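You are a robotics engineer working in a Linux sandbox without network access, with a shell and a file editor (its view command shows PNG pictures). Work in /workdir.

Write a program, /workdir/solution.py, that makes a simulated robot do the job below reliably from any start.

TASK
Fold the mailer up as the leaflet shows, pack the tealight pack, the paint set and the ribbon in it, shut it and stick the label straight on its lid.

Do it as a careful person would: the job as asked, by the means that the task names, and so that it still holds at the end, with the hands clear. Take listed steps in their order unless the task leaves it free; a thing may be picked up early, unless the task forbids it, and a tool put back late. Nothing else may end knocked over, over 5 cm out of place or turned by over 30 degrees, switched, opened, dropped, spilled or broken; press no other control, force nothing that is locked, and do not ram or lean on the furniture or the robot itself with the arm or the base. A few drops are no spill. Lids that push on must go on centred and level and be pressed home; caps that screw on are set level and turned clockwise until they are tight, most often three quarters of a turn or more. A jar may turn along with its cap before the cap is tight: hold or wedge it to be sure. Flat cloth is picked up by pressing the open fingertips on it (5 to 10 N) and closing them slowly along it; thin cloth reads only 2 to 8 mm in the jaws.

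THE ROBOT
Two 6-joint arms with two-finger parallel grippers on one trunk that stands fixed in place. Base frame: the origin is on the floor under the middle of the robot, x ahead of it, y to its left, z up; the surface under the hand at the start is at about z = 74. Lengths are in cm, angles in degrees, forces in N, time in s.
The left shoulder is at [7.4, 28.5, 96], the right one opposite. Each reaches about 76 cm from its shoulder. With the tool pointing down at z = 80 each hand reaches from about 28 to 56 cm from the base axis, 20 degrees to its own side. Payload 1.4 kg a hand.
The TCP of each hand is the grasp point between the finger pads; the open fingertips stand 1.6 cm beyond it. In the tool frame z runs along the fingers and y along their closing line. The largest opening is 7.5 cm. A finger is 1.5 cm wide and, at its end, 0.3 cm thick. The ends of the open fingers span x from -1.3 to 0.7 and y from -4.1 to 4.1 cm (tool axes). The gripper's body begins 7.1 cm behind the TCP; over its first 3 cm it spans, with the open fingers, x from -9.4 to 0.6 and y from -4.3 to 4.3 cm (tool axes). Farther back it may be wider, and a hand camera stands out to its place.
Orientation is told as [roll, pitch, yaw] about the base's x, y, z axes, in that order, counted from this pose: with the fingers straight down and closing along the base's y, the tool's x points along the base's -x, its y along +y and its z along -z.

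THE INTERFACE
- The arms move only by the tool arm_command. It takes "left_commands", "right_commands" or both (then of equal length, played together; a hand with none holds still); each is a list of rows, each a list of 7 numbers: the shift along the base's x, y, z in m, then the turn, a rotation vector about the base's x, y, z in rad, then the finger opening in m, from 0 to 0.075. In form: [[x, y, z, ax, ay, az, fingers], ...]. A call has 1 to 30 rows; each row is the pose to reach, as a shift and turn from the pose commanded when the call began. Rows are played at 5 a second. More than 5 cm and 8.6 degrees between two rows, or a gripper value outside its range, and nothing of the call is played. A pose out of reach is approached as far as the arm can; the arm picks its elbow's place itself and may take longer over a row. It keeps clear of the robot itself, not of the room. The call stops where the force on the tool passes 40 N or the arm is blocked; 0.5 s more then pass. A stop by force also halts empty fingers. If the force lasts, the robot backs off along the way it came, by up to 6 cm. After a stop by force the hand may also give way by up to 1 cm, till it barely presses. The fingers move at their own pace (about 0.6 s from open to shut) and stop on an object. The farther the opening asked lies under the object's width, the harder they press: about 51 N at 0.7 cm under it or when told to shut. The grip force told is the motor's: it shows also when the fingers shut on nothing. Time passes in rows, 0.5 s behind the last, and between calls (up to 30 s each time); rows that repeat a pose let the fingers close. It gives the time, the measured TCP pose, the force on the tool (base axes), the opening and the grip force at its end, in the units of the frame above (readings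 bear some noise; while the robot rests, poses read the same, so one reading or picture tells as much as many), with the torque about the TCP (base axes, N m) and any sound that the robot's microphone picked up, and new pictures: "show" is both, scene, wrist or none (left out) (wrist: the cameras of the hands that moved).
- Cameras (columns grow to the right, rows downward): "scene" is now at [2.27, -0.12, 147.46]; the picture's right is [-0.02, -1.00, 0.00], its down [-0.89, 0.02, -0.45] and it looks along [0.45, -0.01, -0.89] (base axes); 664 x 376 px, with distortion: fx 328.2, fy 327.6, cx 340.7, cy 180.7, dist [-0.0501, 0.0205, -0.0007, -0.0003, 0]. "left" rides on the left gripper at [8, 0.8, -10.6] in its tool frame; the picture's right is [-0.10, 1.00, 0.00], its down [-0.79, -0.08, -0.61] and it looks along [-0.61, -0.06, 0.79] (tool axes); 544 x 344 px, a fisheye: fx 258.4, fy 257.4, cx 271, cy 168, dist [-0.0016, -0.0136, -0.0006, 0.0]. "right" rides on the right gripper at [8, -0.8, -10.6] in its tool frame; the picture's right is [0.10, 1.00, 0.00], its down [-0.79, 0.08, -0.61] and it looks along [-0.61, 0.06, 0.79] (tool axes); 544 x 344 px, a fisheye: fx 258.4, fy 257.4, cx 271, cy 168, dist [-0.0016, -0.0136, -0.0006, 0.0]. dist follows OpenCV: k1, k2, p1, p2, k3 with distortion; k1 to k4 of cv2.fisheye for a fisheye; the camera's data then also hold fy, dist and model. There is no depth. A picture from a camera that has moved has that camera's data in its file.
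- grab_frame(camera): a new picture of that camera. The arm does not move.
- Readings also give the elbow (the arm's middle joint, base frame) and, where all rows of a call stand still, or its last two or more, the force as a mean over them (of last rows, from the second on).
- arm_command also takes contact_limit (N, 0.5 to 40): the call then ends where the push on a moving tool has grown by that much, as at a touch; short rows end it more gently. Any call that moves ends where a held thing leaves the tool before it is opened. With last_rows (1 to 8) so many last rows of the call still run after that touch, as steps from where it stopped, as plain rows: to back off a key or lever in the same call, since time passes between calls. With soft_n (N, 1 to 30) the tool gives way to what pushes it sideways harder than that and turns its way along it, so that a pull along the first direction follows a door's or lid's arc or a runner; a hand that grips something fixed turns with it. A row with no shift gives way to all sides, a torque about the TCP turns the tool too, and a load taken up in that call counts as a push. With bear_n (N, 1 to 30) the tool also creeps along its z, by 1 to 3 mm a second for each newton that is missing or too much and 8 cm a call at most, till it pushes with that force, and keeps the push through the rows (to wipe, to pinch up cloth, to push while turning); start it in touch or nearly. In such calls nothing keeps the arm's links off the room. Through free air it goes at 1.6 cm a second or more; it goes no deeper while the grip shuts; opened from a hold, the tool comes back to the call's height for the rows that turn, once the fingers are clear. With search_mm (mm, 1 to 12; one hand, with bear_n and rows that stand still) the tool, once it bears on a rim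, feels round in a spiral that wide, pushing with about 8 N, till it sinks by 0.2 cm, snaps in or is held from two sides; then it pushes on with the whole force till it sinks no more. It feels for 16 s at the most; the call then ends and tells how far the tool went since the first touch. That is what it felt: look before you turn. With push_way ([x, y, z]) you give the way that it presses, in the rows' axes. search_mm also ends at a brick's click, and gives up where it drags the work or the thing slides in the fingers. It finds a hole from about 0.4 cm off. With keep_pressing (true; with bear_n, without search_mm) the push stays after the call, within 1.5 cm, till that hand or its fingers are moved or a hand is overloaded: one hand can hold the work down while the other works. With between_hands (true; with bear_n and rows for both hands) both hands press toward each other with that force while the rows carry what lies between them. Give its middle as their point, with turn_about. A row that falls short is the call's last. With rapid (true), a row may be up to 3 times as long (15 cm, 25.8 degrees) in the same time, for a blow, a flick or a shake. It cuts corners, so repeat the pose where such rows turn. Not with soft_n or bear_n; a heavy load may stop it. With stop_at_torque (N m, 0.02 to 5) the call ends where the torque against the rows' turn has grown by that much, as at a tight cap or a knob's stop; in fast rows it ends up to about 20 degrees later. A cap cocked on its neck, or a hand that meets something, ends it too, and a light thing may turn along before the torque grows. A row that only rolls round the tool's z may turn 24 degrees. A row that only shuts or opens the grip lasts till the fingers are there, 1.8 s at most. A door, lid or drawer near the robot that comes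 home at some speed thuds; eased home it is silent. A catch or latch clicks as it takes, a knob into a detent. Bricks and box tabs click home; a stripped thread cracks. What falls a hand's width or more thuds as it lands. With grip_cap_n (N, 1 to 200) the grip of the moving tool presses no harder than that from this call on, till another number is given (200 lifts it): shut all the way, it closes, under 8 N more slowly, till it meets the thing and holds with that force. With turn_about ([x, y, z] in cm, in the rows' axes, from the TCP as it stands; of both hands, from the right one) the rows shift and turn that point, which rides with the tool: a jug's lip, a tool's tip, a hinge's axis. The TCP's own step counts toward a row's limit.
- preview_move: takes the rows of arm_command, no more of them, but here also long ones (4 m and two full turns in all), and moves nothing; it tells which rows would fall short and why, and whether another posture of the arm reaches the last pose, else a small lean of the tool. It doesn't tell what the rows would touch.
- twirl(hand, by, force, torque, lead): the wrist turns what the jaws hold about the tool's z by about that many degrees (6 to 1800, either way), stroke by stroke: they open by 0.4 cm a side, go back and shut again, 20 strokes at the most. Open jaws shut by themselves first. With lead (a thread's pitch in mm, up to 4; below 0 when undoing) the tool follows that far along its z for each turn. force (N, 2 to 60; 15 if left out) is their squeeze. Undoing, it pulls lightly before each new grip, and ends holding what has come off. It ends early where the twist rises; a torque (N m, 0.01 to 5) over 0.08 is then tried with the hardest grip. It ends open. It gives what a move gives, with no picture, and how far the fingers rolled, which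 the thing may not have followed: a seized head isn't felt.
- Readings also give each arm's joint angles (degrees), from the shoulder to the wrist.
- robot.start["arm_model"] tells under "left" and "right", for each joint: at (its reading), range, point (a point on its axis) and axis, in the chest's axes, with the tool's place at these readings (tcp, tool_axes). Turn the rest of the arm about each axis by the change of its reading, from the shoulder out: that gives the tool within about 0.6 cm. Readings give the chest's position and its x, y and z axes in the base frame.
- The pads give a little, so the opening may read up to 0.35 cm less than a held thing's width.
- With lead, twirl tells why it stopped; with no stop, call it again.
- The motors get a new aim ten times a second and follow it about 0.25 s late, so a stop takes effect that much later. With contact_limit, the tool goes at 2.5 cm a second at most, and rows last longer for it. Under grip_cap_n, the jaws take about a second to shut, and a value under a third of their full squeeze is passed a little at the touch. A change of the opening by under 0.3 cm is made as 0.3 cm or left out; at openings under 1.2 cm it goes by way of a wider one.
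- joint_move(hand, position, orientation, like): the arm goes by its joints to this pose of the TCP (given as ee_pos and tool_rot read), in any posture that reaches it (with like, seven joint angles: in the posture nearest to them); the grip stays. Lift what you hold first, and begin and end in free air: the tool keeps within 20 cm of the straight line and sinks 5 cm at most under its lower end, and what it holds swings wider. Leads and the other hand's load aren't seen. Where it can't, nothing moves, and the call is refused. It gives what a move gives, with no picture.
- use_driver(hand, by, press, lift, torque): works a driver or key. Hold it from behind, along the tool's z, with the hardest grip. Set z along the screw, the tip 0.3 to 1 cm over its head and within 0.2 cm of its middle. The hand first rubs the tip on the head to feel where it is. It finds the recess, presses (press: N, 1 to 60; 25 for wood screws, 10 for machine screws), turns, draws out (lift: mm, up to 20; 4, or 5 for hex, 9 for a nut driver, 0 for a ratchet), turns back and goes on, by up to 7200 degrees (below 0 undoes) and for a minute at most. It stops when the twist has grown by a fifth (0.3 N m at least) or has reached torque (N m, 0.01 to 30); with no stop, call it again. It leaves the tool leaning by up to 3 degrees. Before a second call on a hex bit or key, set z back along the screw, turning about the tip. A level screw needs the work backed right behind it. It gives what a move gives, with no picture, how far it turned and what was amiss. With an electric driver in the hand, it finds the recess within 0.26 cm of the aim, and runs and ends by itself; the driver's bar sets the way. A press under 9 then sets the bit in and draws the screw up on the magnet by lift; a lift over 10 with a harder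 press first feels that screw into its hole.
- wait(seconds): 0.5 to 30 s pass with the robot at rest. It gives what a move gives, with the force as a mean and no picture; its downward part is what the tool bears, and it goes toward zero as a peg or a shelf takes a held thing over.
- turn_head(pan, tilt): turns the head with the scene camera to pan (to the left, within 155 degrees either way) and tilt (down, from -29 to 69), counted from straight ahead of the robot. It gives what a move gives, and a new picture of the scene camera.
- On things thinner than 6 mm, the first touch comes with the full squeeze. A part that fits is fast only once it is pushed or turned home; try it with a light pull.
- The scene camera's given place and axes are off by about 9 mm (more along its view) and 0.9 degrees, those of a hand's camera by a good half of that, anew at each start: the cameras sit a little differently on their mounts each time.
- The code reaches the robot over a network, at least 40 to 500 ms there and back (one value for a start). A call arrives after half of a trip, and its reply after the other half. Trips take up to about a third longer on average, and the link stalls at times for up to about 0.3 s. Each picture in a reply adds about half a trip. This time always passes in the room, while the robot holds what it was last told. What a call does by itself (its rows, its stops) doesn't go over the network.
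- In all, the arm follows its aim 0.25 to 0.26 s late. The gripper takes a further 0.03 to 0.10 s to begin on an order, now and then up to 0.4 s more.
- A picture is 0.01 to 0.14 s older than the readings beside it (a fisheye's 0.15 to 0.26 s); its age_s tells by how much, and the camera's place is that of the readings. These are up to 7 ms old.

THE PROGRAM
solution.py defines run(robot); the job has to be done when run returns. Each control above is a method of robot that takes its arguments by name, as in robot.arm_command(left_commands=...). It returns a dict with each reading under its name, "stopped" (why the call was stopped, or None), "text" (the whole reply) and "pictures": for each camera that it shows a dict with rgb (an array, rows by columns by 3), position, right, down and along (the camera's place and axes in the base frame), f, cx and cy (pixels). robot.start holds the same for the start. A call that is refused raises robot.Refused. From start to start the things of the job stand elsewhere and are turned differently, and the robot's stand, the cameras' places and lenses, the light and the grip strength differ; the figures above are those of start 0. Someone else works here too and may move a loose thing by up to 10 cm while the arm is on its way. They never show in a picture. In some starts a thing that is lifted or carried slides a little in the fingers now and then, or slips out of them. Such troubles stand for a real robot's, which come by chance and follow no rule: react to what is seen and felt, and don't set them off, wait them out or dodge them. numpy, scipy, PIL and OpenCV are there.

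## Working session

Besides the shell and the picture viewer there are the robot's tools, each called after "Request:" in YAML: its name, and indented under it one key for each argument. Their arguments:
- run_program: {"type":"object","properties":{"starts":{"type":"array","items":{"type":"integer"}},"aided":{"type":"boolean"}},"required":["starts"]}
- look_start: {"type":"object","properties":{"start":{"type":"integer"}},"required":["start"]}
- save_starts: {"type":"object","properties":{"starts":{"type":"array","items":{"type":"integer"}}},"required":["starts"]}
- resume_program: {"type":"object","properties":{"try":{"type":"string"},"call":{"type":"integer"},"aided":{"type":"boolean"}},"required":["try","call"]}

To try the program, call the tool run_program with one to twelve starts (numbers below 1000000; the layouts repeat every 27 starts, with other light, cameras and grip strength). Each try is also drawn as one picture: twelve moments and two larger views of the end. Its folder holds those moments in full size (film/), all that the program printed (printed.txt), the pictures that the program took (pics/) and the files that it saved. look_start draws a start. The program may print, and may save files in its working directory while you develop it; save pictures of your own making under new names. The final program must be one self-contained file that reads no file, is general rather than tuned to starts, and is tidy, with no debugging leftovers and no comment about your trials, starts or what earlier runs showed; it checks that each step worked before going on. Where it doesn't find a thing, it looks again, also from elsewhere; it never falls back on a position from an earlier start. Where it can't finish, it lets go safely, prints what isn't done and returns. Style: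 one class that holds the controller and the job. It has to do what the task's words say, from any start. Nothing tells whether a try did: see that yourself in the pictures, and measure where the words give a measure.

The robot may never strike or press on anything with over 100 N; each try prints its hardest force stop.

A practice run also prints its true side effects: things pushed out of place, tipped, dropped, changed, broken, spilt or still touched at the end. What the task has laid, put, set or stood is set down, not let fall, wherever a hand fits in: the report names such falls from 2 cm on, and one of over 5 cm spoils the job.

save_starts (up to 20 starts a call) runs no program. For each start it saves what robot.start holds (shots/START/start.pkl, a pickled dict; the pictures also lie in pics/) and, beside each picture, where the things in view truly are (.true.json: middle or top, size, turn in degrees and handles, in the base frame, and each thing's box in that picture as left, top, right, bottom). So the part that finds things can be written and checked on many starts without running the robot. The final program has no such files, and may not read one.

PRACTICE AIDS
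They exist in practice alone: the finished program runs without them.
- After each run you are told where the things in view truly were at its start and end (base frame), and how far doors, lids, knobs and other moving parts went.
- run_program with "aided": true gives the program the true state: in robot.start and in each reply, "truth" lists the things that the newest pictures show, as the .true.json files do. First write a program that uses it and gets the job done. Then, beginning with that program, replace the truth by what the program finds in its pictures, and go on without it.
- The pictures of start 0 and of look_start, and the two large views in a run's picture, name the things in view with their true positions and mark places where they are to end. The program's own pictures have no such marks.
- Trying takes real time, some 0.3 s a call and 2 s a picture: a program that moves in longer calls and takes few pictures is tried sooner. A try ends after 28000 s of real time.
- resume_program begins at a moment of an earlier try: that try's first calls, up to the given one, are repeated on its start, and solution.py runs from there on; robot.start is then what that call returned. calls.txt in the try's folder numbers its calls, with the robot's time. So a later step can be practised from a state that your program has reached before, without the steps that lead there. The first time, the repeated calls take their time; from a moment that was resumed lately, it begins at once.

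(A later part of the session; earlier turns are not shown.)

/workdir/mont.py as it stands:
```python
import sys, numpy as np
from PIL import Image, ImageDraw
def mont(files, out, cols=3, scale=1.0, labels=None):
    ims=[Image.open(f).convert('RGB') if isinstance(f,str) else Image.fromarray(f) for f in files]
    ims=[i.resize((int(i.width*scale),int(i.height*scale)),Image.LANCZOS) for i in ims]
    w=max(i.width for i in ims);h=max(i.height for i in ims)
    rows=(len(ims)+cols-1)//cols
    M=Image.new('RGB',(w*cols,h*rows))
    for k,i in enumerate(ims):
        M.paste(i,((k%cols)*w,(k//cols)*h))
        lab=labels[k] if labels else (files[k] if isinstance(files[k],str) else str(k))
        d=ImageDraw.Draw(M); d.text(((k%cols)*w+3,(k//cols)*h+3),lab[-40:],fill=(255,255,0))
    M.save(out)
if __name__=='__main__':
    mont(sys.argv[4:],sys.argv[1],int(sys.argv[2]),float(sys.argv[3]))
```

```bash
cd /workdir; cat src/3_sight.py
```

```text
    # ---------------------------------------------------------------- cameras

    @staticmethod
    def project(camera, points):
        x, y, z = np.moveaxis((np.asarray(points, float) - camera.position) @ camera.axes, -1, 0)
        k = camera.dist
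        if camera.fisheye:
            radius = np.hypot(x, y) + 1e-12
            angle = np.minimum(np.arctan2(radius, z), 1.6)
            t = angle * angle
            scale = angle * (1 + t * (k[0] + t * (k[1] + t * (k[2] + t * k[3])))) / radius
            a, b = x * scale, y * scale
        else:
            a, b = x / np.maximum(z, 1e-3), y / np.maximum(z, 1e-3)
            t = np.minimum(a * a + b * b, 2.5)
            scale = 1 + t * (k[0] + t * (k[1] + t * k[4]))
            a, b = (a * scale + 2 * k[2] * a * b + k[3] * (t + 2 * a * a),
                    b * scale + k[2] * (t + 2 * b * b) + 2 * k[3] * a * b)
        return np.stack([a, b], -1) * camera.focal + camera.centre

    @staticmethod
    def shifted(camera, error):
        return SimpleNamespace(**{**vars(camera), "position": camera.position + error[:3],
                                  "axes": turn(error[3:]) @ camera.axes})

    def hand_camera(self, arm, camera, error):
        tip, rot = self.true_pose(arm, camera.q, error)
        return tip + rot @ (camera.mount[0] + error[12:15]), rot @ turn(error[15:18]) @ camera.mount[1]

    def look(self, name="scene"):
        """A new picture of that camera with the place where the camera truly is."""
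        shot = self.robot.grab_frame(camera=name)["pictures"][name]
        axes = Rotation.from_matrix(np.array([shot["right"], shot["down"], shot["along"]]).T).as_matrix()
        camera = SimpleNamespace(
            rgb=shot["rgb"], position=np.array(shot["position"]), axes=axes, dist=shot["dist"],
            fisheye=shot["model"] == "fisheye", focal=np.array([shot["f"], shot["fy"]]),
            centre=np.array([shot["cx"], shot["cy"]]))
        if name == "scene":
            return self.shifted(camera, self.scene_error)
        arm = self.arms[name]
        camera.q = self.read_joints(name)
        tcp, rot = self.fk(arm, camera.q)[:2]
        camera.mount = rot.T @ (camera.position - tcp) - TIP, rot.T @ axes
        camera.position, camera.axes = self.hand_camera(arm, camera, arm.error)
        return camera

    @staticmethod
    def sample(image, pixels):
        return map_coordinates(np.asarray(image, np.float32), [pixels[..., 1], pixels[..., 0]], order=1)

    @staticmethod
    def channels(camera):
        return np.moveaxis(cv2.GaussianBlur(camera.rgb.astype(np.float32), (0, 0), 0.7) + 4, -1, 0)

    def card_colours(self, camera):
        """Masks of the pink card and the wood, and a picture that is bright on the card."""
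        red, green, blue = self.channels(camera)
        tint, lit = np.log(red * blue / green ** 2), red + green + blue > 150
        return (np.float32(lit & (tint > 0.18) & (tint < 0.9)), np.float32(lit & (tint < 0.05) & (red > 1.2 * blue)),
                red + blue - 2 * green)

    def free_mask(self, camera):
        """The pixels that show the bare table or the card."""
        red, green, blue = self.channels(camera)
        warmth = np.log(red / blue)
        return ((warmth > np.percentile(warmth[self.card_colours(camera)[1] > 0], 70) - 0.26)
                | (red * blue > 1.08 * green ** 2) & (red > 1.15 * green))

    # ---------------------------------------------------------------- seeing the mailer

    def rims(self, angles, eye):
        """Points round each panel, on the face that is seen from eye, in the mailer's frame."""
        rims = []
        for name, rim in RIMS.items():
            points = self.folded(name, np.vstack([[*rim[0], 1], np.c_[rim, np.zeros(len(rim))]]), angles)
            normal = points[0] - points[1]
            rims.append(points[1:] + normal * np.sign((eye - points[1]) @ normal) * CARD / 2)
        return np.vstack(rims)

    @staticmethod
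    def per_panel(points):
        return np.split(points, np.cumsum([len(rim) for rim in RIMS.values()])[:-1])

    def silhouette(self, pixels, shape):
        mask = np.zeros(shape[:2], np.float32)
        for polygon in self.per_panel(np.round(np.clip(pixels, -2000, 2000) * 8).astype(np.int32)):
            cv2.fillPoly(mask, [polygon], 1, shift=3)
        return mask

    def outline(self, pixels, shape):
        """Which of the rims' pixels lie on the mailer's outline, and the way out of it at each."""
        mask = self.silhouette(pixels, shape)
        across = np.vstack([np.roll(rim, -1, 0) - np.roll(rim, 1, 0) for rim in self.per_panel(pixels)])
        across = across[:, ::-1] * [1, -1] / (np.linalg.norm(across, axis=1)[:, None] + 1e-9)
        outward = self.sample(mask, pixels - 3 * across) - self.sample(mask, pixels + 3 * across)
        index = np.nonzero((abs(outward) > 0.9) & (pixels > 5).all(1) & (pixels < np.array(shape[1::-1]) - 5).all(1))[0]
        return index, across[index] * np.sign(outward[index])[:, None]

    def fit_outline(self, camera, draw, guesses, spread):
        """Fits the numbers x for which draw(x), the rims' pixels, follow the card's edges in the picture."""
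        pink, wood, bright = self.card_colours(camera)
        index, across = self.outline(draw(np.zeros(len(spread))), pink.shape)
        score = pink - wood

        def overlap(x):
            pixels = draw(x)[index]
            return sum(gap / abs(gap) * self.sample(score, pixels - gap * across).sum() for gap in (-7, -3, 3, 7))

        x = max(guesses, key=overlap)
        for span in (12, 8, 5, 3, 3):
            pixels = draw(x)
            index, across = self.outline(pixels, pink.shape)
            lines = pixels[index, None] + np.arange(-span - 3, span + 3.01, 0.25)[:, None] * across[:, None]
            profile = self.sample(bright, lines)
            drop = (profile[:, :-6] - profile[:, 6:])[:, 9:-9]
            edge, each = drop.argmax(1) + 12, np.arange(len(lines))
            good = ((self.sample(pink, lines[each, edge - 10]) > 0.9) & (drop.max(1) > 8)
                    & (self.sample(wood, lines[each, edge + 12]) > 0.5))
            if good.sum() < 20:
                return None
            seen = lines[each, edge][good]

            def misses(more):
                return np.r_[((draw(x + more)[index[good]] - seen) * across[good]).sum(1), (x + more) / spread]

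            fit = least_squares(misses, np.zeros(len(x)), loss="soft_l1", f_scale=0.5, ftol=1e-3)
            x = fit.x = x + fit.x
        fit.matched = (abs(fit.fun[:good.sum()]) < 1.2).sum()
        fit.wrong = ((self.sample(wood, pixels[index] - 4 * across) > 0.9)
                     | (self.sample(pink, pixels[index] + 4 * across) > 0.9)).sum()
        return fit

    def fit_mailer(self, camera, loose, reach):
        """Fits the mailer's place, within reach of where it was, and the angles of the loose creases."""
        eye = self.local(camera.position)
        rims = self.rims(self.angles, eye)

        def angles(x):
            return {**self.angles, **{name: self.angles.get(name, 0) + more for name, more in zip(loose, x[3:])}}

        def draw(x):
            return self.project(camera, self.at(self.rims(angles(x), eye) if x[3:].any() else rims, self.box + x[:3]))

        shifts = np.arange(-reach, reach + 0.1, 1.0)
        fit = self.fit_outline(camera, draw, [np.r_[x, y, yaw, np.zeros(len(loose))] for x in shifts for y in shifts
                                              for yaw in np.arange(-reach, reach + 0.1, 2) * 3],
                               np.r_[5, 5, 15, [6] * len(loose)])
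        if fit:
            fit.box, fit.angles = self.box + fit.x[:3], angles(fit.x)
        return fit

    def locate(self, *loose):
        """Looks where the mailer is now and how far the loose creases are bent; gives how far it had moved."""
        for reach in (2, 12):
            fit = self.fit_mailer(self.look(), loose, reach)
            if fit and fit.matched > max(20, 2 * fit.wrong):
                self.box, self.angles = fit.box, fit.angles
                return np.linalg.norm(fit.x[:3] / [1, 1, 4])
        raise RuntimeError("the mailer doesn't look as it should")

    def relocate(self, creases):
        """Finds the mailer again when it isn't known how far these creases are bent."""
        camera = self.look()
        for name in [*creases, *creases[:-1]]:
            known, fits = self.angles, []
            for angle in (known.get(name, 0), -10, 15, 40, 65, 90):
                self.angles = {**known, name: angle}
                fits.append(self.fit_mailer(camera, [name], 4))
            best = max(filter(None, fits), key=lambda fit: fit.matched - 2 * fit.wrong, default=None)
            self.box, self.angles = (best.box, best.angles) if best else (self.box, known)

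    def plan_view(self, camera, image, height, size=0.5):
        """The image as seen from above on a level at this height over the table, and each cell's x and y."""
        x, y = np.meshgrid(np.arange(-10, 110, size), np.arange(-75, 75, size), indexing="ij")
        return self.sample(image, self.project(camera, np.stack([x, y, np.full_like(x, TABLE + height)], -1))), x, y

    def find_blank(self, camera):
        plan, x, y = self.plan_view(camera, self.card_colours(camera)[0], CARD)
        best = 0.75, None
        for yaw in range(-180, 180, 3):
            shape = self.silhouette((FLAT @ turn([0, 0, yaw])[:2, :2].T * 2 + 64)[:, ::-1], (129, 129))
            _, score, _, (column, row) = cv2.minMaxLoc(cv2.matchTemplate(plan, shape, cv2.TM_CCOEFF_NORMED))
            if score > best[0]:
                best = score, np.array([x[row + 64, 0], y[0, column + 64], yaw])
        return best[1]

    # ---------------------------------------------------------------- seeing the other things

    def thing_mask(self, camera, name):
        """The pixels in that thing's colour; of the tealight pack, only the orange sides stand out."""
        red, green, blue = self.channels(camera)
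        if name == "tealight pack":
            return np.uint8((blue < 0.55 * green) & (red > 1.15 * green) & (red < 1.9 * green))
        light = np.median(green[self.card_colours(camera)[1] > 0])
        mask = np.uint8({"paint set": (green > 1.1 * red) & (green > 1.04 * blue) & (green > 25),
                         "ribbon": (red > 1.75 * green) & (red > 50),
                         "label": (blue > 0.8 * red) & (green > 0.87 * red) & (green > 0.85 * light)}[name])
        mask = cv2.morphologyEx(mask, cv2.MORPH_CLOSE, np.ones((3, 3)))
        return cv2.drawContours(mask, cv2.findContours(mask, cv2.RETR_EXTERNAL, cv2.CHAIN_APPROX_NONE)[0], -1, 1, -1)

    @staticmethod
    def corners(name, margin=0.0):
        """That thing's lower and upper ring of corners about its middle."""
        ring = np.array([[1, 1], [-1, 1], [-1, -1], [1, -1]])
        if name == "ribbon":
            ring = np.array([[cos(angle), sin(angle)] for angle in range(0, 360, 15)])
        return np.array([np.c_[ring, np.full(len(ring), z)] for z in (-1, 1)]) * (np.array(SIZES[name]) / 2 + margin)

    def fit_thing(self, camera, name, mask, centre, rot, ways, guesses=()):
        """Shifts and turns a thing by amounts of the given ways till it covers the mask; a full match scores 1."""
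        axes = facing((centre - camera.position) / np.linalg.norm(centre - camera.position), rot @ [0.6, 0.7, 0.1])
        depth, cells = (centre - camera.position) @ axes[:, 2], np.moveaxis(np.mgrid[-100:100, -100:100], 0, -1) / 10
        seen = self.sample(mask, self.project(camera, centre + cells[..., ::-1] @ axes[:, :2].T))
        rings = np.array([self.corners(name), self.corners(name, 0.7)])

        def pose(amounts):
            return centre + amounts @ ways[:, :3], turn(amounts @ ways[:, 3:]) @ rot

        def mismatch(amounts):
            middle, spin = pose(amounts)
            points = (rings @ spin.T + middle - camera.position) @ axes
            thing, around = np.int32((points[..., :2] / points[..., 2:] * depth * 10 + 100) * 16)
            drawn = np.zeros(seen.shape, np.float32)
            cv2.fillConvexPoly(drawn, cv2.convexHull(np.vstack(around)), -1, shift=4)
            cv2.fillConvexPoly(drawn, cv2.convexHull(np.vstack(thing)), 1, shift=4)
            if name == "tealight pack":
                cv2.fillConvexPoly(drawn, thing[1], -1, shift=4)
            return 1e-3 * amounts @ amounts - (drawn * seen).sum() / max((drawn > 0).sum(), 1)

        amounts = min([np.zeros(len(ways)), *guesses], key=mismatch)
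        for size in (1, 0.4):
            simplex = amounts + np.vstack([np.zeros(len(ways)), np.eye(len(ways)) * size])
            fit = minimize(mismatch, amounts, method="Nelder-Mead", options=dict(initial_simplex=simplex, xatol=0.03))
            amounts = fit.x
        return SimpleNamespace(centre=pose(amounts)[0], rot=pose(amounts)[1], score=-fit.fun)

    def plausible(self, camera, name, fit):
        """The tealight pack has a pale, printed top, and a label that isn't on the lid has the dark feeder behind it."""
        red, green, blue = self.channels(camera)
        grid = np.mgrid[-3:3.1:0.25, -1.5:1.6:0.25, 1:2].reshape(3, -1).T * [1, 1, SIZES[name][2] / 2]
        top, behind = (self.project(camera, points + fit.centre) for points in (grid @ fit.rot.T, grid / 2 + [6, 0, 0]))
        dark, light = np.percentile(self.sample(green, top), [3, 70])
        if name == "tealight pack":
            return np.median(self.sample(blue / red, top)) > 0.66 and dark < 0.85 * light
        return (name != "label" or self.in_tray(fit.centre)
                or self.sample((green < 0.65 * light) & (blue > 0.85 * red) & (green > 12), behind).mean() > 0.6)

    def find_thing(self, camera, name, level):
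        """The best match for a thing that lies flat about this high over the table, or None."""
        mask, height = self.thing_mask(camera, name), level + SIZES[name][2] / 2
        plan, x, y = self.plan_view(camera, mask, height)
        _, _, blobs, middles = cv2.connectedComponentsWithStats(np.uint8(plan > 0.3))
        ways = np.diag([1.5, 1.5, 0, 0, 0, 40])[[0, 1, 5]]
        steps, yaws = np.arange(-3, 3.1, 0.5), [0] if name == "ribbon" else np.arange(-90, 90, 18) / 40
        guesses, fits = [np.array([a, b, yaw]) for a in steps for b in steps for yaw in yaws], []
        for area, (column, row) in zip(blobs[1:, 4] / 4, middles[1:]):
            centre = np.array([x[0, 0] + row / 2, y[0, 0] + column / 2, TABLE + height])
            if 2 < area < 90 and 20 < centre[0] < 80 and abs(centre[1]) < 66 and self.in_tray(centre) == (level == LID_TOP):
                fits.append(self.fit_thing(camera, name, mask, centre, np.eye(3), ways, guesses))
        found = max((fit for fit in fits if fit.score > (0.55 if name == "label" else 0.45)
                     and self.plausible(camera, name, fit)), key=lambda fit: fit.score, default=None)
        if not found:
            return None
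        around = self.project(camera, self.corners(name, 1)[0] @ found.rot.T + found.centre + UP)
        if level == BOARD and self.sample(self.free_mask(camera), around).mean() > 0.7:
            return self.find_thing(camera, name, 0)
        found.yaw = (atan(found.rot[1, 0], found.rot[0, 0]) + 90) % 180 - 90
        return found

    def radial(self, hand, point, **more):
        """The waypoint at this point with the tool leaning toward that hand's shoulder as little as reach allows."""
        away = point - self.arms[hand].points[0]
        goals = [waypoint(point, rpy(0, -back, atan(away[1], away[0])), **more) for back in range(5, 61, 5)]
        return next((goal for goal in goals if self.margin(hand, goal) > 1), None)

    def seek(self, hand, name, level, neighbours=()):
        """Finds a thing with a hand's camera: where the scene camera sees it or its neighbours, else all round."""
        self.park(hand)
        scene = self.look()
        hints = [found.centre[:2] for found in (self.find_thing(scene, each, level) for each in (name, *neighbours))
                 if found]
        round_about = np.array([(45, 26), (62, 28), (60, 48), (42, 50), (34, 36), (52, 38)]) * [1, SIDE[hand]]
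        for spot in [*hints, *round_about]:
            away = spot - self.arms[hand].points[0, :2]
            goal = self.radial(hand, np.r_[spot - 6 * away / np.linalg.norm(away), TABLE + level + 10], grip=7.5,
                               free=True)
            if goal:
                self.move(step=3.5, rest=2, **{hand: goal})
                found = self.find_thing(self.look(hand), name, level)
                if found:
                    return found
        raise RuntimeError(f"the {name} was not found")

    def in_tray(self, point):
        return (abs(self.local(point)[:2]) < [6.5, 10]).all()

    def choose_place(self, needs, best):
        """The place for the mailer nearest to the best one for the arms where the points in needs are clear."""
        self.park(*HANDS)
        self.locate()
        camera = self.look()
        rims = self.project(camera, self.at(self.rims(self.angles, 100 * UP), self.box))
        free, x, y = self.plan_view(camera, self.free_mask(camera) + self.silhouette(rims, camera.rgb.shape), 0)
        free = cv2.morphologyEx(np.uint8(free > 0.5), cv2.MORPH_CLOSE, np.ones((3, 3)))
        room = (cv2.distanceTransform(free, cv2.DIST_L2, 5) - cv2.distanceTransform(1 - free, cv2.DIST_L2, 5)) / 2
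        needs = needs @ turn([0, 0, -best[2]])[:2, :2]

        def cost(place):
            clear = self.sample(room, (needs + place - [x[0, 0], y[0, 0]])[:, ::-1] * 2).min()
            return 8 * max(0, 1.5 - clear) + np.linalg.norm((place - best[:2]) * [2, 1])

        return np.r_[min(np.mgrid[38:43.1:0.5, -12:14.1:0.5].reshape(2, -1).T, key=cost), best[2]]

    # ---------------------------------------------------------------- calibration

    def camera_from_blank(self, camera):
        """Where the camera is if the flat blank lies at self.box, with the weight of that estimate, or None."""
        rims, shifts = self.at(self.rims({}, 100 * UP), self.box), np.arange(-4.2, 4.3, 0.6)
        fit = self.fit_outline(camera, lambda error: self.project(self.shifted(camera, error), rims),
                               [np.array([x, y, 0, 0, 0, yaw]) for x in shifts for y in shifts for yaw in (-4, 0, 4)],
                               np.full(6, 20))
        if not fit or fit.matched < max(55, 3 * fit.wrong):
            return None
        spread = 2.0 * np.linalg.inv(fit.jac.T @ fit.jac) + np.diag([0.06] * 3 + [0.15] * 3) ** 2
        return self.shifted(camera, fit.x), np.linalg.cholesky(np.linalg.inv(spread)).T

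    def find_fingertips(self, cameras):
        """Pixels of the open fingers' tips, which stand dark in every picture of a hand's camera."""
        image = cv2.GaussianBlur(np.median([c.rgb.max(2) for c in cameras], 0).astype(np.float32), (0, 0), 0.6)
        mounted = SimpleNamespace(**{**vars(cameras[0]), "position": cameras[0].mount[0] + TIP,
                                     "axes": cameras[0].mount[1]})
        found = []
        for left, top in self.project(mounted, TIP_CORNERS).astype(int) - 28:
            window = image[top:top + 70, left:left + 56]
            labels = cv2.connectedComponents((window < np.percentile(window, 12) + 45).astype(np.uint8))[1]
            rows, columns = np.nonzero(labels == np.bincount(labels[-1])[1:].argmax() + 1)
            point = np.array([columns[rows <= rows.min() + 1].mean(), rows.min()])
            line = point + np.arange(-4, 4.01, 0.1)[:, None] * [0, 1]
            profile = self.sample(window, line)
            point = line[np.argmax(profile < (profile[:10].mean() + profile[-10:].mean()) / 2)]
            line = point + [0, 1.5] + np.arange(-5, 5.01, 0.25)[:, None] * [1, 0]
            profile = self.sample(window, line)
            weight = np.clip(min(profile[0], profile[-1]) - profile - 10, 1e-6, None)
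            found.append([left + weight @ line[:, 0] / weight.sum(), top + point[1]])
        return mounted, np.array(found)

    def survey_poses(self, hand, count=8):
        """Well-reached poses, as unlike as may be, from which that hand's camera sees the blank."""
        arm, side, random = self.arms[hand], SIDE[hand], np.random.default_rng(0)
        poses, joints = [], []
        for sample in random.uniform([-30, -35, 0, -9, -10, 6], [30, 10, 100, 10, 14, 15], (3000, 6)):
            roll, pitch, yaw, u, v, height = sample
            tip, rot = self.at([u, side * v, height], self.box), rpy(roll, pitch, -side * yaw)
            sight, eye, wrist = rot @ [-0.35, 0, 0.94], tip + rot @ [8, 0, -12.2], tip + rot @ [-4.4, 0, -18]
            target = self.local(eye + sight * (TABLE - eye[2]) / sight[2])
            q, margin = self.ik(arm, tip, rot)
            if (len(poses) < 60 and np.linalg.norm(target - [3, 0, 0]) < 14 and min(eye[0], wrist[0]) > 23
                    and eye[2] > TABLE + 14 and margin > 2):
                poses.append(waypoint(tip, rot, 7.5, free=True))
                joints.append(q / [10, 15, 20, 20, 20, 30])
        chosen, joints = [0], np.array(joints)
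        while len(chosen) < count:
            chosen.append(np.linalg.norm(joints[:, None] - joints[chosen], axis=2).min(1).argmax())
        return [poses[index] for index in sorted(chosen, key=lambda index: joints[index, 0])]

    def calibrate(self, scene, views):
        """Fits both arms, the cameras' mounts and the blank's place to pictures of the blank."""
        fixes = {hand: list(filter(None, map(self.camera_from_blank, views[hand]))) for hand in HANDS}
        scene_fix = self.camera_from_blank(scene)
        if scene_fix is None or min(map(len, fixes.values())) < 4:
            return False
        tips = {hand: self.find_fingertips(views[hand]) for hand in HANDS}
        spread = np.r_[0.6, 0.8, 0.8, 2, 2, 2.5, [0.5] * 3, [0.7] * 3, [0.35] * 3, [0.4] * 3, [0.1] * 3]

        def moved(camera, change):
            spin, centre = turn([0, 0, change[2]]), np.r_[self.box[:2], 0]
            return spin @ (camera.position - centre) + centre + [*change[:2], 0], spin @ camera.axes, spin

        def gap(position, axes, camera, change):
            seen, seen_axes, spin = moved(camera, change)
            return np.r_[spin.T @ (position - seen), spin.T @ np.degrees(cv2.Rodrigues(axes @ seen_axes.T)[0].ravel())]

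        def misses(x):
            out = [gap(scene.position, scene.axes, scene_fix[0], x[42:]) / ([0.8] * 3 + [0.9] * 3)]
            for hand, error in zip(HANDS, (x[:21], x[21:42])):
                out += [weight @ gap(*self.hand_camera(self.arms[hand], seen, error), seen, x[42:])
                        for seen, weight in fixes[hand]]
                mounted, pixels = tips[hand]
                out += [(self.project(self.shifted(mounted, error[12:18]), TIP_CORNERS) - pixels).ravel() / 0.5,
                        error / spread]
            return np.concatenate(out)

        fit = least_squares(misses, np.zeros(45), loss="soft_l1", f_scale=2.0, ftol=1e-4)
        self.arms["left"].error, self.arms["right"].error = fit.x[:21], fit.x[21:42]
        position, axes, _ = moved(scene_fix[0], fit.x[42:])
        self.scene_error = np.r_[position - scene.position, turn_of(axes @ scene.axes.T)]
        self.box = self.box + fit.x[42:]
        return True

    def survey(self):
        """Finds the blank and calibrates the robot on it; begins again if the blank moves meanwhile."""
        self.park(*HANDS)
        for pan, tilt in ((0, 60), (0, 60), (0, 55), (15, 60), (-15, 60)):
            self.reply = self.robot.turn_head(pan=pan, tilt=tilt)
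            scene, views = self.look(), {hand: [] for hand in HANDS}
            self.box = self.find_blank(scene)
            if self.box is None:
                continue
            for hand in HANDS:
                for goal in self.survey_poses(hand):
                    self.move(step=3.5, rest=2, **{hand: goal})
                    views[hand].append(self.look(hand))
                self.park(hand)
            first, last = self.fit_mailer(scene, (), 2), self.fit_mailer(self.look(), (), 2)
            if first and last and abs(first.box - last.box).max() < 0.4 and self.calibrate(scene, views):
                return
        raise RuntimeError("the flat mailer was not found")
```

```bash
cd /workdir; cat src/5_pack.py src/6_lid.py src/7_label.py src/8_job.py
```

```text
    # ---------------------------------------------------------------- packing

    def grasp(self, name, found):
        """The most upright waypoint within reach that takes the thing across its width, and its lean, or None."""
        away = found.centre - self.arms["right"].points[0]
        ahead, options = atan(away[1], away[0]), []
        for yaw in [ahead] if name == "ribbon" else [found.yaw, found.yaw + 180]:
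            for back in range(26, 47, 4):
                for side in (0, -8, 8):
                    goal = waypoint(found.centre + turn([0, 0, yaw]) @ [-0.4, 0, 0.5 - SIZES[name][2] / 2],
                                    turn([0, 0, yaw]) @ turn([side, 0, 0]) @ rpy(0, -back, 0), min(SIZES[name][1] + 2.4, 7.5))
                    if self.margin("right", goal, beside(goal, 5 * UP)) > 0.7:
                        options.append((back / 2 + abs(side) - cos(yaw - ahead), goal, back))
        return min(options, key=lambda option: option[0])[1:] if options else None

    def pull_nearer(self, name, found):
        """Hooks the fingertips behind the nearer end of a thing that lies too far off and draws it round."""
        away = (found.centre - self.arms["right"].points[0]) * [1, 1, 0]
        away, (length, width, _) = away / np.linalg.norm(away), SIZES[name]
        end = 0 if name == "ribbon" else -0.3 * length * found.rot[:, 0] * np.sign(found.rot[:, 0] @ away)
        over = self.radial("right", found.centre + end + (width / 2 + 2.5) * away + 3.5 * UP)
        if not over:
            raise RuntimeError(f"the {name} is out of reach")
        self.move(right=[{**over, "free": True}, beside(over, -3.8 * UP, step=1),
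                         beside(over, -3.8 * UP - 6 * away, step=1), beside(over, 2 * UP - 6 * away)])

    def pick(self, name):
        """Finds and takes a thing; gives how it lies in the tool and the tool's lean, or None if that failed."""
        found = self.seek("right", name, BOARD, [other for other in PLACES if other != name])
        for _ in range(4):
            plan = self.grasp(name, found)
            if not plan:
                return self.pull_nearer(name, found)
            self.move(step=3.5, rest=2, right=beside(plan[0], 5 * UP, free=True))
            self.settle("right")
            last, found = found, self.find_thing(self.look("right"), name, BOARD)
            if not found:
                return None
            if np.linalg.norm(found.centre - last.centre) < 1.5:
                break
        goal, back = self.grasp(name, found) or plan
        self.move(right=[beside(goal, 3 * UP), {**goal, "step": 1.5}])
        self.move(right=dict(grip=0), rest=5, grip_cap_n=12)
        self.taken_from = goal
        self.move(right=beside(goal, 5 * UP, grip=0), rest=2)
        if not self.holds(name):
            return None
        centre = goal["rot"].T @ (found.centre - goal["tip"]) * [1, 0, 1]
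        return SimpleNamespace(centre=centre, rot=rpy(0, -back, 0).T, back=back)

    def holds(self, name):
        return abs(self.width("right") - SIZES[name][1]) < 0.6

    def filling(self):
        """The area of what lies in the mailer, as far as the scene camera sees it."""
        self.place_tray()
        self.locate("lid")
        camera, (u, v) = self.look(), np.mgrid[-3:5:0.25, -8:8:0.25]
        red, green, _ = self.channels(camera)
        pixels = self.project(camera, self.at(np.stack([u, v, np.full_like(u, 2.2)], -1), self.box))
        return self.sample((red < 1.22 * green) | (red > 2.1 * green), pixels).sum() / 16

    def put(self, name, held):
        """Carries the thing in over the side wall and sets it down on the base, feeling for a way past the walls."""
        v, tilt = PLACES[name]
        rot, gate = lean("right", 0, tilt, min(held.back, 34)), waypoint([-1, -23, 10], lean("right", 0, 0, 26))
        corners = (np.vstack(self.corners(name)) @ held.rot.T + held.centre) @ rot.T
        self.move(step=3, right=backed(beside(self.aim("right"), 3 * UP), 2, free=True))
        self.approach("right", {**gate, "free": True}, "lid")
        for u in (0.8, -0.2, 1.6):
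            if not self.holds(name):
                break
            down = waypoint([u - corners[:, 0].mean(), v - corners[:, 1].mean(), CARD - corners[:, 2].min()], rot)
            above = beside(down, [0, -0.3 * v, 7.5])
            self.work("right", [beside(above, [-1, 0, 1]), above], rest=2)
            self.settle("right")
            self.work("right", [beside(down, [0, -0.08 * v, 2], step=1.5), {**down, "step": 1, "push": -2 * UP}],
                      rest=2)
            if self.where("right")[2] < self.aim("right")["tip"][2] + 2.5:
                wide, self.taken_from = SIZES[name][1] + 0.6, None
                self.work("right", {**down, "grip": wide}, rest=3, grip_cap_n=200)
                self.work("right", [backed(down, 3, grip=wide), waypoint([-2.5, 0.6 * v, 10.5], rot, wide)])
                break
            self.work("right", above)
        self.work("right", gate)

    def put_back(self):
        """Sets what the right hand carries down where it was taken from."""
        goal, self.taken_from = self.taken_from, None
        if goal and self.width("right") > 2:
            self.move(right=[beside(self.aim("right"), 4 * UP, grip=0), beside(goal, 8 * UP, grip=0, free=True),
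                             {**goal, "grip": 0, "step": 1.5}, {**goal, "rows": 4}, beside(goal, 6 * UP)])

    def pack(self, name):
        tries = 0
        while (filling := self.filling()) < self.filled.setdefault(name, filling) + 7:
            tries += 1
            if tries > 3:
                raise RuntimeError(f"the {name} didn't get into the mailer")
            held = self.pick(name)
            if held:
                self.put(name, held)
            self.put_back()
            self.move(right=dict(grip=7.5), grip_cap_n=200)

    # ---------------------------------------------------------------- shutting the lid

    def lid_grip(self, angle, press=0, **more):
        """The right fingers have the upright lid's edge between them."""
        return waypoint(self.folded("lid", [16.5, -7.1, 0], {"back": 90, "lid": angle}), sideways("right", 60, angle),
                        push=-press * UP, **more)

    def fold_wing(self, hand):
        """Swings a wing round into the jaws and squeezes it flat on the lid, so that it stays at a right angle."""
        side, wing = SIDE[hand], hand + "_wing"

        def push(angle, grip, force=0, radius=3.9):
            rot = turn([0, 0, side * np.interp(angle, [45, 150], [15, 0])]) @ sideways(hand, 62 - 4 * side, 5)
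            return self.poke(wing, 17.3, side * (8.62 + radius), {"back": 90, "lid": 5, wing: angle}, rot,
                             np.interp(angle, [0, 90, 150, 180], [0.9, 0.6, 0.4, 0.15]), force, grip, side)

        self.work(hand, [beside(push(-40, 2), [0, 6 * side, 0], free=True), push(-40, 2)])
        for angle, grip in ((25, 3), (50, 5), (75, 6.5), (100, 6.3), (125, 4.8)):
            self.drive(hand, push(angle, grip, 3 + angle / 125))
        self.work(hand, push(180, 0, 0, 2.4), rest=3)
        self.work(hand, [push(125, 4.4), push(100, 6), push(60, 6.5), beside(push(60, 6.5), [0, 3 * side, 0])])
        self.angles[wing] = 92

    def tuck_grip(self, lid, tuck, back, radius, grip=None, out=50, push=(0, 0, 0)):
        """One left finger lies on the tuck flap; without a given opening, the other lies on the lid's outside."""
        angles, rot = {"back": 90, "lid": lid, "tuck": tuck}, sideways("left", out, back)
        if grip is None:
            normal = np.array([cos(lid), 0, sin(lid)])
            span = self.folded("lid", [15, 0, 0], angles) - self.folded("tuck", [22.95 + radius, 0, -0.3], angles)
            grip = (0.2 + span @ normal) / (rot[:, 1] @ normal)
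        return {**self.poke("tuck", 22.95 + radius, 0, angles, rot, 0.3, 0, grip, 1), "push": np.array(push, float)}

    def fold_tuck(self):
        """Bends the tuck flap over in small steps, always pushing square on it, while the right hand holds the lid."""
        behind = self.tuck_grip(6, -35, 0, 4.2, 4)
        self.work("left", [beside(behind, [0, 13, 0], free=True), behind, self.tuck_grip(6, -5, 10, 3.7, 4)])
        tuck, force = 0, 2.5
        for _ in range(25):
            ahead = tuck + 12
            back, grip = (np.interp(ahead, [10, 40, 70, 100], keys) for keys in ([15, 25, 12, -5], [4, 4, 4.6, 5]))
            push = -(force + ahead / 40) * np.array([cos(ahead + 3), 0, sin(ahead + 3)])
            goal = self.tuck_grip(6, ahead, back, 3.7, grip, push=push)
            self.work(left=beside(goal, self.lid_shift(), push=push), right=dict(push=[-push[0] / 2, 0, -6]), rest=2)
            u, _, z = (self.local(self.where("left")) - goal["rot"][:, 1] * grip / 2 - self.lid_shift()
                       - self.folded("tuck", [22.95, 0, 0], {"back": 90, "lid": 6}))
            tuck = atan(-u, z) - 2
            force += np.clip((ahead - tuck - 2) / 12, -0.6, 0.7)
            if tuck > 98 or not 2 < np.hypot(u, z) < 5.4:
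                break
        bent = tuck > 98 and 2 < np.hypot(u, z) < 5.4
        if bent:
            self.work("left", [beside(self.tuck_grip(6, tuck, -8, 3.7), self.lid_shift(), push=-press * UP, rows=4)
                               for tuck, press in ((115, 6), (130, 5), (148, 3.5))], rest=3)
            self.work("left", [self.tuck_grip(6, 115, -5, 3.8), self.tuck_grip(6, 90, 0, 3.8, 5.5)])
        loose = self.tuck_grip(6, 50, 0, 4.4, 6.5)
        self.work("left", [beside(loose, (0 if bent else 3) * UP), beside(loose, [0, 12, 3])], right=dict(push=-6 * UP))
        return bent

    def lid_shift(self):
        """How far the lid has pushed the right hand aside."""
        return (self.local(self.where("right")) - self.local(self.aim("right")["tip"])) * [1, 1, 0]

    def fold_lid_flaps(self):
        """One hand steadies the mailer while the other bends the lid's wings and its tuck flap."""
        self.place_tray()
        self.stand_by(*HANDS)
        self.approach("right", beside(self.lid_grip(0, grip=7), [0, -11, 0], free=True), "lid")
        self.work("right", [self.lid_grip(0, grip=7), self.lid_grip(3, grip=5), self.lid_grip(5)], rest=3)
        self.work("right", self.lid_grip(5, 6))
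        self.fold_wing("left")
        if not any(self.fold_tuck() for _ in range(3)):
            raise RuntimeError("the tuck flap can't be bent")
        self.angles["tuck"] = 78
        hold = self.pinch("left", 90, station=2)
        clear = beside(hold, [-1.8, 0, 0], grip=5)
        self.work("left", [beside(clear, [-2, 15, 13], free=True), beside(clear, 6 * UP), clear, hold], rest=3)
        self.work("left", self.pinch("left", 90, 10, station=2))
        self.work("right", self.lid_grip(5, grip=5), rest=2)
        self.work("right", beside(self.lid_grip(5, grip=5), [0, -9, 0]))
        self.fold_wing("right")
        self.work("left", [hold, {**clear, "rows": 4}, beside(clear, 6 * UP)])
        self.stand_by(*HANDS)

    def shut_lid(self):
        """Keeps the tuck flap bent under while the lid swings down behind the front wall, then presses it home."""
        def swing(lid, tuck):
            back, out = lid - np.interp(lid, [6, 45], [16, 30]), np.interp(lid, [6, 45], [50, 35])
            push = np.interp(lid, [20, 50], [-0.8, 0]), 0, np.interp(lid, [20, 60], [-3.4, -2.4])
            return self.tuck_grip(lid, tuck, back, 3.6, out=out, push=push)

        def press(lid, back, grip, force):
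            return self.poke("lid", 19.93, 0, {"back": 90, "lid": lid}, sideways("left", 35, back), 0.2, force, grip, -1)

        over = self.tuck_grip(6, 50, 0, 3.8, 6.5)
        self.approach("left", beside(over, [0, 13, 0], free=True), "lid")
        self.work("left", [over, self.tuck_grip(6, 88, -5, 3.5, 5, push=-UP),
                           *(self.tuck_grip(6, tuck, -8, 3.6, push=-2 * UP) for tuck in (110, 128))], rest=2)
        for lid, tuck in ((25, 130), (45, 132), (55, 132), (65, 132), (75, 128)):
            self.drive("left", swing(lid, tuck), 0.4)
        self.work("left", [{**press(*keys), "rows": 4} for keys in (
            (76, 35, 5, 3), (80, 15, 7.5, 4), (87, 5, 7.5, 6), (90, 5, 7.5, 8))], rest=4)
        self.work("left", [press(90, 5, 7.5, 0), backed(press(90, 5, 7.5, 0), 12)])
        self.stand_by("left")
        self.angles.update(lid=90, tuck=90, left_wing=92, right_wing=92)
        self.locate("lid")
        if self.angles["lid"] < 82:
            raise RuntimeError("the lid doesn't stay shut")

    # ---------------------------------------------------------------- the label

    def peel_label(self):
        """Pinches the corner that stands out of the feeder and peels the label off; gives its slip, or None."""
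        found, corner = self.seek("left", "label", FEEDER), np.array([-2.4, 3.1, 0])

        def go(path, **more):
            self.move(frame=lambda hand: np.r_[found.centre[:2], found.yaw], **more,
                      left=[{**goal, "tip": goal["tip"] + (found.centre[2] - TABLE) * UP} for goal in path])

        def peel(angle, force):
            return waypoint([-1.1 - 1.3 * cos(angle), corner[1], 1.3 * sin(angle)], label_grip(angle), step=0.7,
                            push=force * np.array([-cos(angle), 0, sin(angle)]))

        near = waypoint(corner + [-6, 2, 5], label_grip(30), 2.4)
        for _ in range(3):
            go([{**near, "free": True}], step=3.5, rest=2)
            last, found = found, self.find_thing(self.look("left"), "label", FEEDER)
            if not found:
                return None
            if np.linalg.norm(found.centre - last.centre) < 1.5:
                break
        frame = [*found.centre[:2], found.yaw]
        pinches = [waypoint(corner, label_grip(dip), 2.4) for dip in range(12, 31, 3)]
        pinch = next((goal for goal in pinches if self.margin("left", self.placed(beside(goal, [-3, 0, FEEDER]), frame)) > 0.5),
                     pinches[-1])
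        go([beside(pinch, [-3, 0, 0])], rest=2)
        self.settle("left")
        for back in (0, 0.4, 0.8):
            go([beside(pinch, [-back, 0, 0], step=0.7)], rest=2)
            self.settle("left")
            self.move(left=dict(grip=0), rest=4, grip_cap_n=200)
            if self.width("left") < 0.2:
                break
            self.move(left=dict(grip=2.4), rest=3)
        else:
            go([beside(pinch, [-3, 0, 0]), near])
            return None
        go([peel(30, 1), peel(45, 2)])
        for force in (3, 5, 7, 9):
            go([peel(65, force)], rest=3)
            if self.where("left")[2] > found.centre[2] + 2.1:
                break
        go([waypoint(corner + [1, 0, 8], label_grip(65), step=0.7), waypoint(corner + [-3, -6, 12], label_grip(65))])
        return self.label_slip()

    def dabs(self, spots):
        """Waypoints of the right fingertips that press on these spots of the lid, one by one."""
        path = []
        for u, v in spots:
            down = waypoint([u, v, LID_TOP], lean("right", 0, 22, 10), push=-6 * UP)
            path += [beside(down, 0.9 * UP), down, down, beside(down, 0.9 * UP)]
        return path

    def stick_label(self):
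        """Lays the label down from its far edge on, holds it there to let go of its corner and presses all of it on."""
        def lay(angle, height=0, **more):
            return waypoint([3.3 - 5.4 * cos(angle), 3.1, LID_TOP + 5.4 * sin(angle) + height], label_grip(30), **more)

        slip = self.slip = self.peel_label() if self.slip is None else self.label_slip()
        if slip is None:
            raise RuntimeError("the label isn't in the fingers")
        watch = waypoint([0, -11, LID_TOP + 7], lean("right", 0, 22, 10), free=True)
        self.locate()
        self.approach("left", beside(lay(30, 7), [-2, 6, 0], free=True))
        self.work(left=lay(30, 2, step=1.5), right=watch, rest=3)
        self.settle("left")
        self.arms["left"].held_box = np.r_[self.at([-slip[0], -slip[1], 0], self.box)[:2], self.box[2] - slip[2]]
        self.slip = None
        self.work("left", [lay(30, 1.5, step=1), *(lay(angle, step=0.5) for angle in (30, 20, 11))], rest=2)
        path = self.dabs([(2.2, -3.2), (2.2, -1.1), (2.2, 1.1), (2.2, 3.2), (0, -3.2), (0, -1.1), (1.2, 0.8)])
        self.work("right", beside(path[0], UP))
        self.settle("right")
        self.work("right", path[:-1] + [dict(push=-10 * UP)], rest=2)
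        loose = beside(lay(11), [0.3, 0, 0.5], grip=1.6)
        self.work("left", loose, rest=3)
        self.work("left", [*(beside(loose, [-far, 0.4 * far, 0.1 * far], step=0.7) for far in (1.5, 3, 4.5)),
                           beside(loose, [-4, 4, 8], rot=label_grip(55))])
        self.arms["left"].held_box = None
        self.work("right", path[-1:] + self.dabs([(u, v) for u in (2.2, 0, -2.2) for v in (-3.4, -1.1, 1.1, 3.4)]))
        self.work("right", watch)
        self.park(*HANDS)
        self.locate("lid")
        found = self.find_thing(self.look(), "label", LID_TOP)
        if not found or (abs(self.local(found.centre)[:2]) > [2.2, 4]).any() or abs(found.yaw - self.box[2]) > 10:
            raise RuntimeError("the label isn't straight on the lid")

    def label_slip(self):
        """Lets the label hang before the scene camera; gives how it has slid and turned in the fingers, or None."""
        self.move(left=waypoint([42, 10, TABLE + 22], label_grip(100), free=True), rest=3)
        self.settle("left")
        camera, rot = self.look(), turn([0, 100, 0])
        centre = self.where("left") + rot @ [2.1, -3.1, 0]
        ways = np.array([[*0.6 * rot[:, 0], 0, 0, 0], [*0.6 * rot[:, 1], 0, 0, 0], [0, 0, 0, *6 * rot[:, 2]]])
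        fit = self.fit_thing(camera, "label", self.thing_mask(camera, "label"), centre, rot, ways,
                             np.mgrid[-4:5, -4:5, -6:7].reshape(3, -1).T)
        return np.r_[((fit.centre - centre) @ rot)[:2], turn_of(rot.T @ fit.rot)[2]] if fit.score > 0.6 else None

    # ---------------------------------------------------------------- the job

    def steps(self):
        """What is to be done, the method that does it, and the creases that it leaves in doubt if it fails."""
        def ear(hand, wall):
            fold = self.fold_front_ear if wall == "front" else self.fold_back_ear
            return f"fold the {hand} {wall} ear in", partial(fold, hand), [f"{hand}_{wall}_ear", "lid"]

        def side(hand):
            return (f"roll the {hand} side wall over", partial(self.fold_side, hand),
                    [f"{hand}_outer", f"{hand}_inner", f"{hand}_top"])

        return [("find the flat mailer", self.survey, []),
                ("raise the front wall", self.fold_front, ["front"]),
                ear("right", "front"),
                ("raise the back wall", self.fold_back, ["back", "lid"]),
                ear("right", "back"),
                ("set the back wall upright", self.straighten_back, ["lid"]),
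                side("right"),
                ("change hands", self.change_hands, ["lid"]),
                ear("left", "front"), ear("left", "back"), side("left"),
                *((f"pack the {name}", partial(self.pack, name), ["lid"]) for name in PLACES),
                ("bend the lid's flaps", self.fold_lid_flaps, ["lid", "tuck", "left_wing", "right_wing"]),
                ("shut the lid", self.shut_lid, ["lid", "tuck"]),
                ("stick the label on", self.stick_label, [])]

    def let_go(self):
        """Stops pushing, sets down what is carried, opens both hands and takes them clear of the work."""
        self.halt()
        with suppress(RuntimeError, self.robot.Refused):
            self.put_back()
        for hand, arm in self.arms.items():
            if hand == "left" and self.slip is not None:
                continue
            with suppress(RuntimeError, self.robot.Refused):
                self.move(**{hand: dict(grip=min(self.width(hand) + 2.4, 7.5), rows=2)}, rest=2, grip_cap_n=200)
                arm.held_box, here = None, self.aim(hand)
                ways = [backed(here, 9), beside(backed(here, 5), 5 * UP), beside(here, 7 * UP)]
                if here["tip"][2] < TABLE + 21:
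                    self.move(step=1.5, **{hand: max(ways, key=lambda goal: min(self.margin(hand, goal), 1))})
        for hand, arm in self.arms.items():
            with suppress(RuntimeError, self.robot.Refused):
                self.park(hand)
            with suppress(self.robot.Refused):
                self.reply = self.robot.joint_move(hand=hand, position=[30, 42 * SIDE[hand], 97.5],
                                                   orientation=[0, 0, 0], like=self.reply[hand + "_joint angles"])
                arm.sent, arm.q = (np.array([30, 42 * SIDE[hand], 97.5]), DOWN), self.read_joints(hand)

    def attempt(self, what, step, creases):
        """Does a step, beginning it anew if something goes wrong; tells whether it got done."""
        for _ in range(3):
            try:
                step()
                return True
            except (RuntimeError, self.robot.Refused) as trouble:
                print(f"Trying to {what}: {trouble}.")
                self.let_go()
                self.relocate(creases)
        return False

    def run(self):
        steps = self.steps()
        while steps and self.attempt(*steps[0]):
            steps.pop(0)
        if steps:
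            print("Not done: " + "; ".join(what for what, _, _ in steps) + ".")
        else:
            print("The mailer is folded, packed, shut and labelled.")


def run(robot):
    Job(robot).run()
```

```bash
cd /workdir; cat hook.py; cat lg.sh sm.sh sn.py ed.py; ls runs | tail -8
```

```text
# ======================================================== development hook
import pickle, sys, time, traceback
np.set_printoptions(suppress=True, linewidth=170, precision=2)
SHORT = {'front wall':'F','back wall':'B','lid':'L','tuck flap':'T','left front ear':'lfe','right front ear':'rfe','left back ear':'lbe','right back ear':'rbe','left outer wall':'lo','right outer wall':'ro','left wall top':'lt','right wall top':'rt','left inner wall':'li','right inner wall':'ri','left lid wing':'lw','right lid wing':'rw'}
PIV = {'F': (-5.62, 0), 'B': (5.62, 0), 'lo': (0, 9.82), 'ro': (0, -9.82)}
def log(*a):
    with open('log.txt', 'a') as f: print(*a, file=f)
def truebox(truth):
    T = {t['name']: t for t in truth}; m = T.get('mailer')
    if not m: return None
    A = {SHORT[n[7:]]: t for n, t in T.items() if n[7:] in SHORT}
    y = [atan(A[k]['axis'][1], A[k]['axis'][0]) + o for k, o in (('F', -90), ('B', 90), ('L', 90), ('lo', 0), ('ro', 180)) if k in A]
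    return np.array([*m['centre'][:2], np.mean([(a + 180) % 360 - 180 for a in y]) if y else (m['yaw'] + 270) % 360 - 180])
class Counted:
    def __init__(s, robot, n=0): s._r = robot; s.n = n; s.notes = []; s.start = robot.start; s.Refused = robot.Refused; s.truth = robot.start.get('truth') or []
    def __getattr__(s, name):
        f = getattr(s._r, name)
        def call(**k):
            o = f(**k); s.n += 1
            if name == 'preview_move' and 'short' in o['text']: s.notes[:] = [n for n in s.notes if n[:2] != 'PV'] + ['PV%d:' % (1 + sum(int(n[2]) for n in s.notes if n[:2] == 'PV') % 9) + re.sub(r'hand would fall short|the arm would meet|; .*', '', o['text'])[:60]]
            if o.get('truth'): s.truth = o['truth']
            s.notes += re.findall('heard:.*', o.get('text', '')) + ([o['stopped'][:90]] if o.get('stopped') else []) + re.findall('.*short.*', o.get('text', '') if name != 'preview_move' else '')
            return o
        return call
class Dev(Job):
    gauge = np.zeros(3); last = {}; known = {}
    def caller(s):
        f = sys._getframe(1)
        while f.f_code.co_name in ('move', 'work', 'play', 'drive', 'settle', 'tell', 'approach', 'look', 'carry', 'locate', 'stand_by', 'park', '<genexpr>', '<lambda>'): f = f.f_back
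        return f'{f.f_code.co_name}:{f.f_lineno}'
    def tell(s, hands=(), tag=''):
        T = {t['name']: t for t in s.robot.truth}; A = {SHORT[n[7:]]: round(t['now']) for n, t in T.items() if n[7:] in SHORT}
        ch = {k: v for k, v in A.items() if abs(v - s.last.get(k, 0)) > 1.5}; s.last = {**s.last, **ch}; s.known = {**s.known, **A}
        b = truebox(s.robot.truth); box = ''
        if b is not None and s.box is not None:
            d = b - s.gauge - s.box; box = 'd[%.1f,%.1f,%.0f]' % tuple(d) + (' tilt%d' % T['mailer']['tilt'] if T['mailer']['tilt'] > 1 else '')
        H = ' '.join(f"{h[0].upper()}{(s.local(s.where(h)) if s.box is not None else s.where(h)).round(1).tolist()}F{np.array(s.reply[h + '_wrist_force']).round().astype(int).tolist()}g{s.width(h):.1f}/{s.reply[h + '_grip_force']:.0f}".replace(' ', '') for h in hands)
        log(f"[{s.robot.n}] {s.caller()} {tag}", ' '.join(f'{k}={v}' for k, v in ch.items()), '|', box, H, *s.robot.notes); s.robot.notes.clear()
    def play(s, rows, **k):
        try: super().play(rows, **k)
        finally:
            if s.caller()[:6] != 'settle' and sys._getframe(1).f_code.co_name != 'settle': s.tell(list(rows))
        for c in WATCH.get(s.caller().split(':')[0], ()): s.look(c)
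    def move(s, **k):
        P = {h: (k[h] if isinstance(k[h], list) else [k[h]]) for h in HANDS if h in k}
        if s.caller().split(':')[0] not in WATCH: return super().move(**k)
        n = max(map(len, P.values()))
        for i in range(n): super().move(**{**k, **{h: p[i] if i < len(p) else {} for h, p in P.items()}, **({} if i == n - 1 else {'rest': 0})})
    def look(s, name='scene'):
        c = super().look(name)
        pickle.dump(dict(camera=c, box=s.box, angles=s.angles, truth=s.robot.truth, gauge=s.gauge, known=s.known), open(f'snap_{s.robot.n:03d}_{s.caller().split(":")[0]}_{name}.pkl', 'wb'))
        return c
    def fit_mailer(s, camera, loose, reach):
        f = super().fit_mailer(camera, loose, reach); b = truebox(s.robot.truth)
        if reach == 4: return f
        if f and (loose or abs(f.x[:3] / [1, 1, 4]).max() > .3 or f.wrong > 15 or b is None or abs((f.box - b + s.gauge) / [1, 1, 4]).max() > .3): log('    fit', reach, 'moved', f.x[:3], 'err', f.box - (b - s.gauge) if b is not None else '', {k: round(f.angles[k]) for k in loose}, f.matched, f.wrong)
        if not f: log('    fit none')
        return f
    def calibrate(s, *a):
        ok = super().calibrate(*a); b = truebox(s.robot.truth)
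        if ok and b is not None: s.gauge = b - s.box
        log('calibrated', ok, s.box, 'gauge', s.gauge); return ok
    def filling(s):
        a = super().filling(); log('    filling', a, [(t['name'], s.local(t['centre'] - np.r_[s.gauge[:2], 0]).round(1).tolist(), t['yaw'], t['tilt']) for t in s.robot.truth if t['name'] in PLACES]); return a
    def choose_place(s, *a):
        g = super().choose_place(*a); log('    place', g); return g
    def relocate(s, c):
        super().relocate(c); log('    relocated', s.box, {k: round(s.angles.get(k, 0)) for k in c})
    def save(s, name):
        pickle.dump(dict(n=s.robot.n, job={k: v for k, v in s.__dict__.items() if k not in ('robot', 'reply')}), open('ck_' + name + '.pkl', 'wb'))
        log(f"== {name} call {s.robot.n} t={s.reply['time_s']:.0f} cpu={time.process_time():.0f}", s.box, ' '.join(f'{k}={v}' for k, v in s.known.items() if abs(v) > 2))
NAMES = 'find front rfe back rbe straight rside change lfe lbe lside tea pai rib flaps shut label'.split()
def run(robot):
    j = Dev(Counted(robot))
    def logged(step):
        def go():
            try: step()
            except Exception:
                log('TROUBLE', [f'{f.name}:{f.lineno}' for f in traceback.extract_tb(sys.exc_info()[2])[1:]], repr(sys.exc_info()[1]))
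                try: j.look()
                except Exception: pass
                if not RETRY: raise KeyboardInterrupt
                raise
        return go
    try:
        if RESUME:
            st = pickle.load(open(RESUME[0], 'rb')); j.__dict__.update(st['job']); j.robot.n = st['n']; fix(j)
        for name, (what, step, creases) in list(zip(NAMES, j.steps()))[NAMES.index(RESUME[1]) if RESUME else 0:]:
            j.save(name)
            if name == UNTIL: break
            if not j.attempt(what, logged(step), creases): log('FAILED', name); return
        else: j.save('end')
        extra(j)
    except (Exception, KeyboardInterrupt):
        log('FAILED', [f'{f.name}:{f.lineno}' for f in traceback.extract_tb(sys.exc_info()[2])], repr(sys.exc_info()[1]))
RETRY = True
RESUME = None; UNTIL = None; WATCH = {}
def extra(j): pass
def fix(j): pass
def _slip(s):
    r = Job.label_slip(s); log('    slip', r, [(s.local(np.array(t['centre']) - np.r_[s.gauge[:2], 0]) - s.local(s.where('left')), t['yaw'], t['tilt']) for t in s.robot.truth if t['name'] == 'label']); return r
Dev.label_slip = _slip
#!/bin/sh
# lg.sh RUN [from-call] [to-call] [width]: log between calls; RUN is a prefix, or 087:14 for a start
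d=$(ls -d runs/$(echo $1 | sed 's/:\(.*\)/_start\1/')  runs/$1* 2>/dev/null | head -1)
awk -v n=${2:-40} -v m=${3:-9999} '/^\[/{c=substr($1,2)+0} c>=n && c<=m {print}' $d/log.txt | cut -c1-${4:-170}
#!/bin/sh
# sm.sh RUN... : state at the last step and the failure
for r in "$@"; do for d in runs/$r*; do echo "## $d"; grep '^==' $d/log.txt | tail -1 | cut -c1-210; grep -h 'FAILED\|TROUBLE\|stopped' $d/log.txt | sed "s/'\(work\|move\|play\|run\|add_rows\|leg\|<lambda>\|<genexpr>\):[0-9]*',\? \?//g" | cut -c1-260; done; done
"""sn.py 'run glob' 'snap glob' scale cols: montage of snaps"""
import sys,glob,pickle,numpy as np
from mont import mont
def load(run,pat): return [(f,pickle.load(open(f,'rb'))) for f in sorted(glob.glob(f'runs/{run}*/snap_{pat}.pkl'))]
if __name__=='__main__':
    S=load(sys.argv[1],sys.argv[2]); sc=float(sys.argv[3])
    mont([np.ascontiguousarray(d['camera'].rgb[::-1,::-1]) if d['camera'].fisheye else d['camera'].rgb for f,d in S],'view/'+(sys.argv[5] if len(sys.argv)>5 else 'a')+'.png',int(sys.argv[4]),sc,[f[5:-4].replace('/snap','') for f,d in S])
import glob
def rep(old,new,count=1):
    hits=[p for p in sorted(glob.glob('/workdir/src/*.py')) if old in open(p).read()]
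    assert len(hits)==1 and open(hits[0]).read().count(old)==count, (len(hits),old[:70])
    s=open(hits[0]).read(); open(hits[0],'w').write(s.replace(old,new))
def method(name,new):
    import re
    for p in sorted(glob.glob('/workdir/src/*.py')):
        s=open(p).read(); m=re.search(r'(    @staticmethod\n)?    def %s\(.*?\n(?=\n    (def |@|# ---)|\n*\Z)'%name,s,re.S)
        if m: open(p,'w').write(s[:m.start()]+(new.strip('\n')+'\n' if new else '')+s[m.end()+(0 if new else 1):]); return
    raise KeyError(name)
097_start9
098_start2
099_start2
100_start2
101_start0
101_start14
101_start2
101_start9
```

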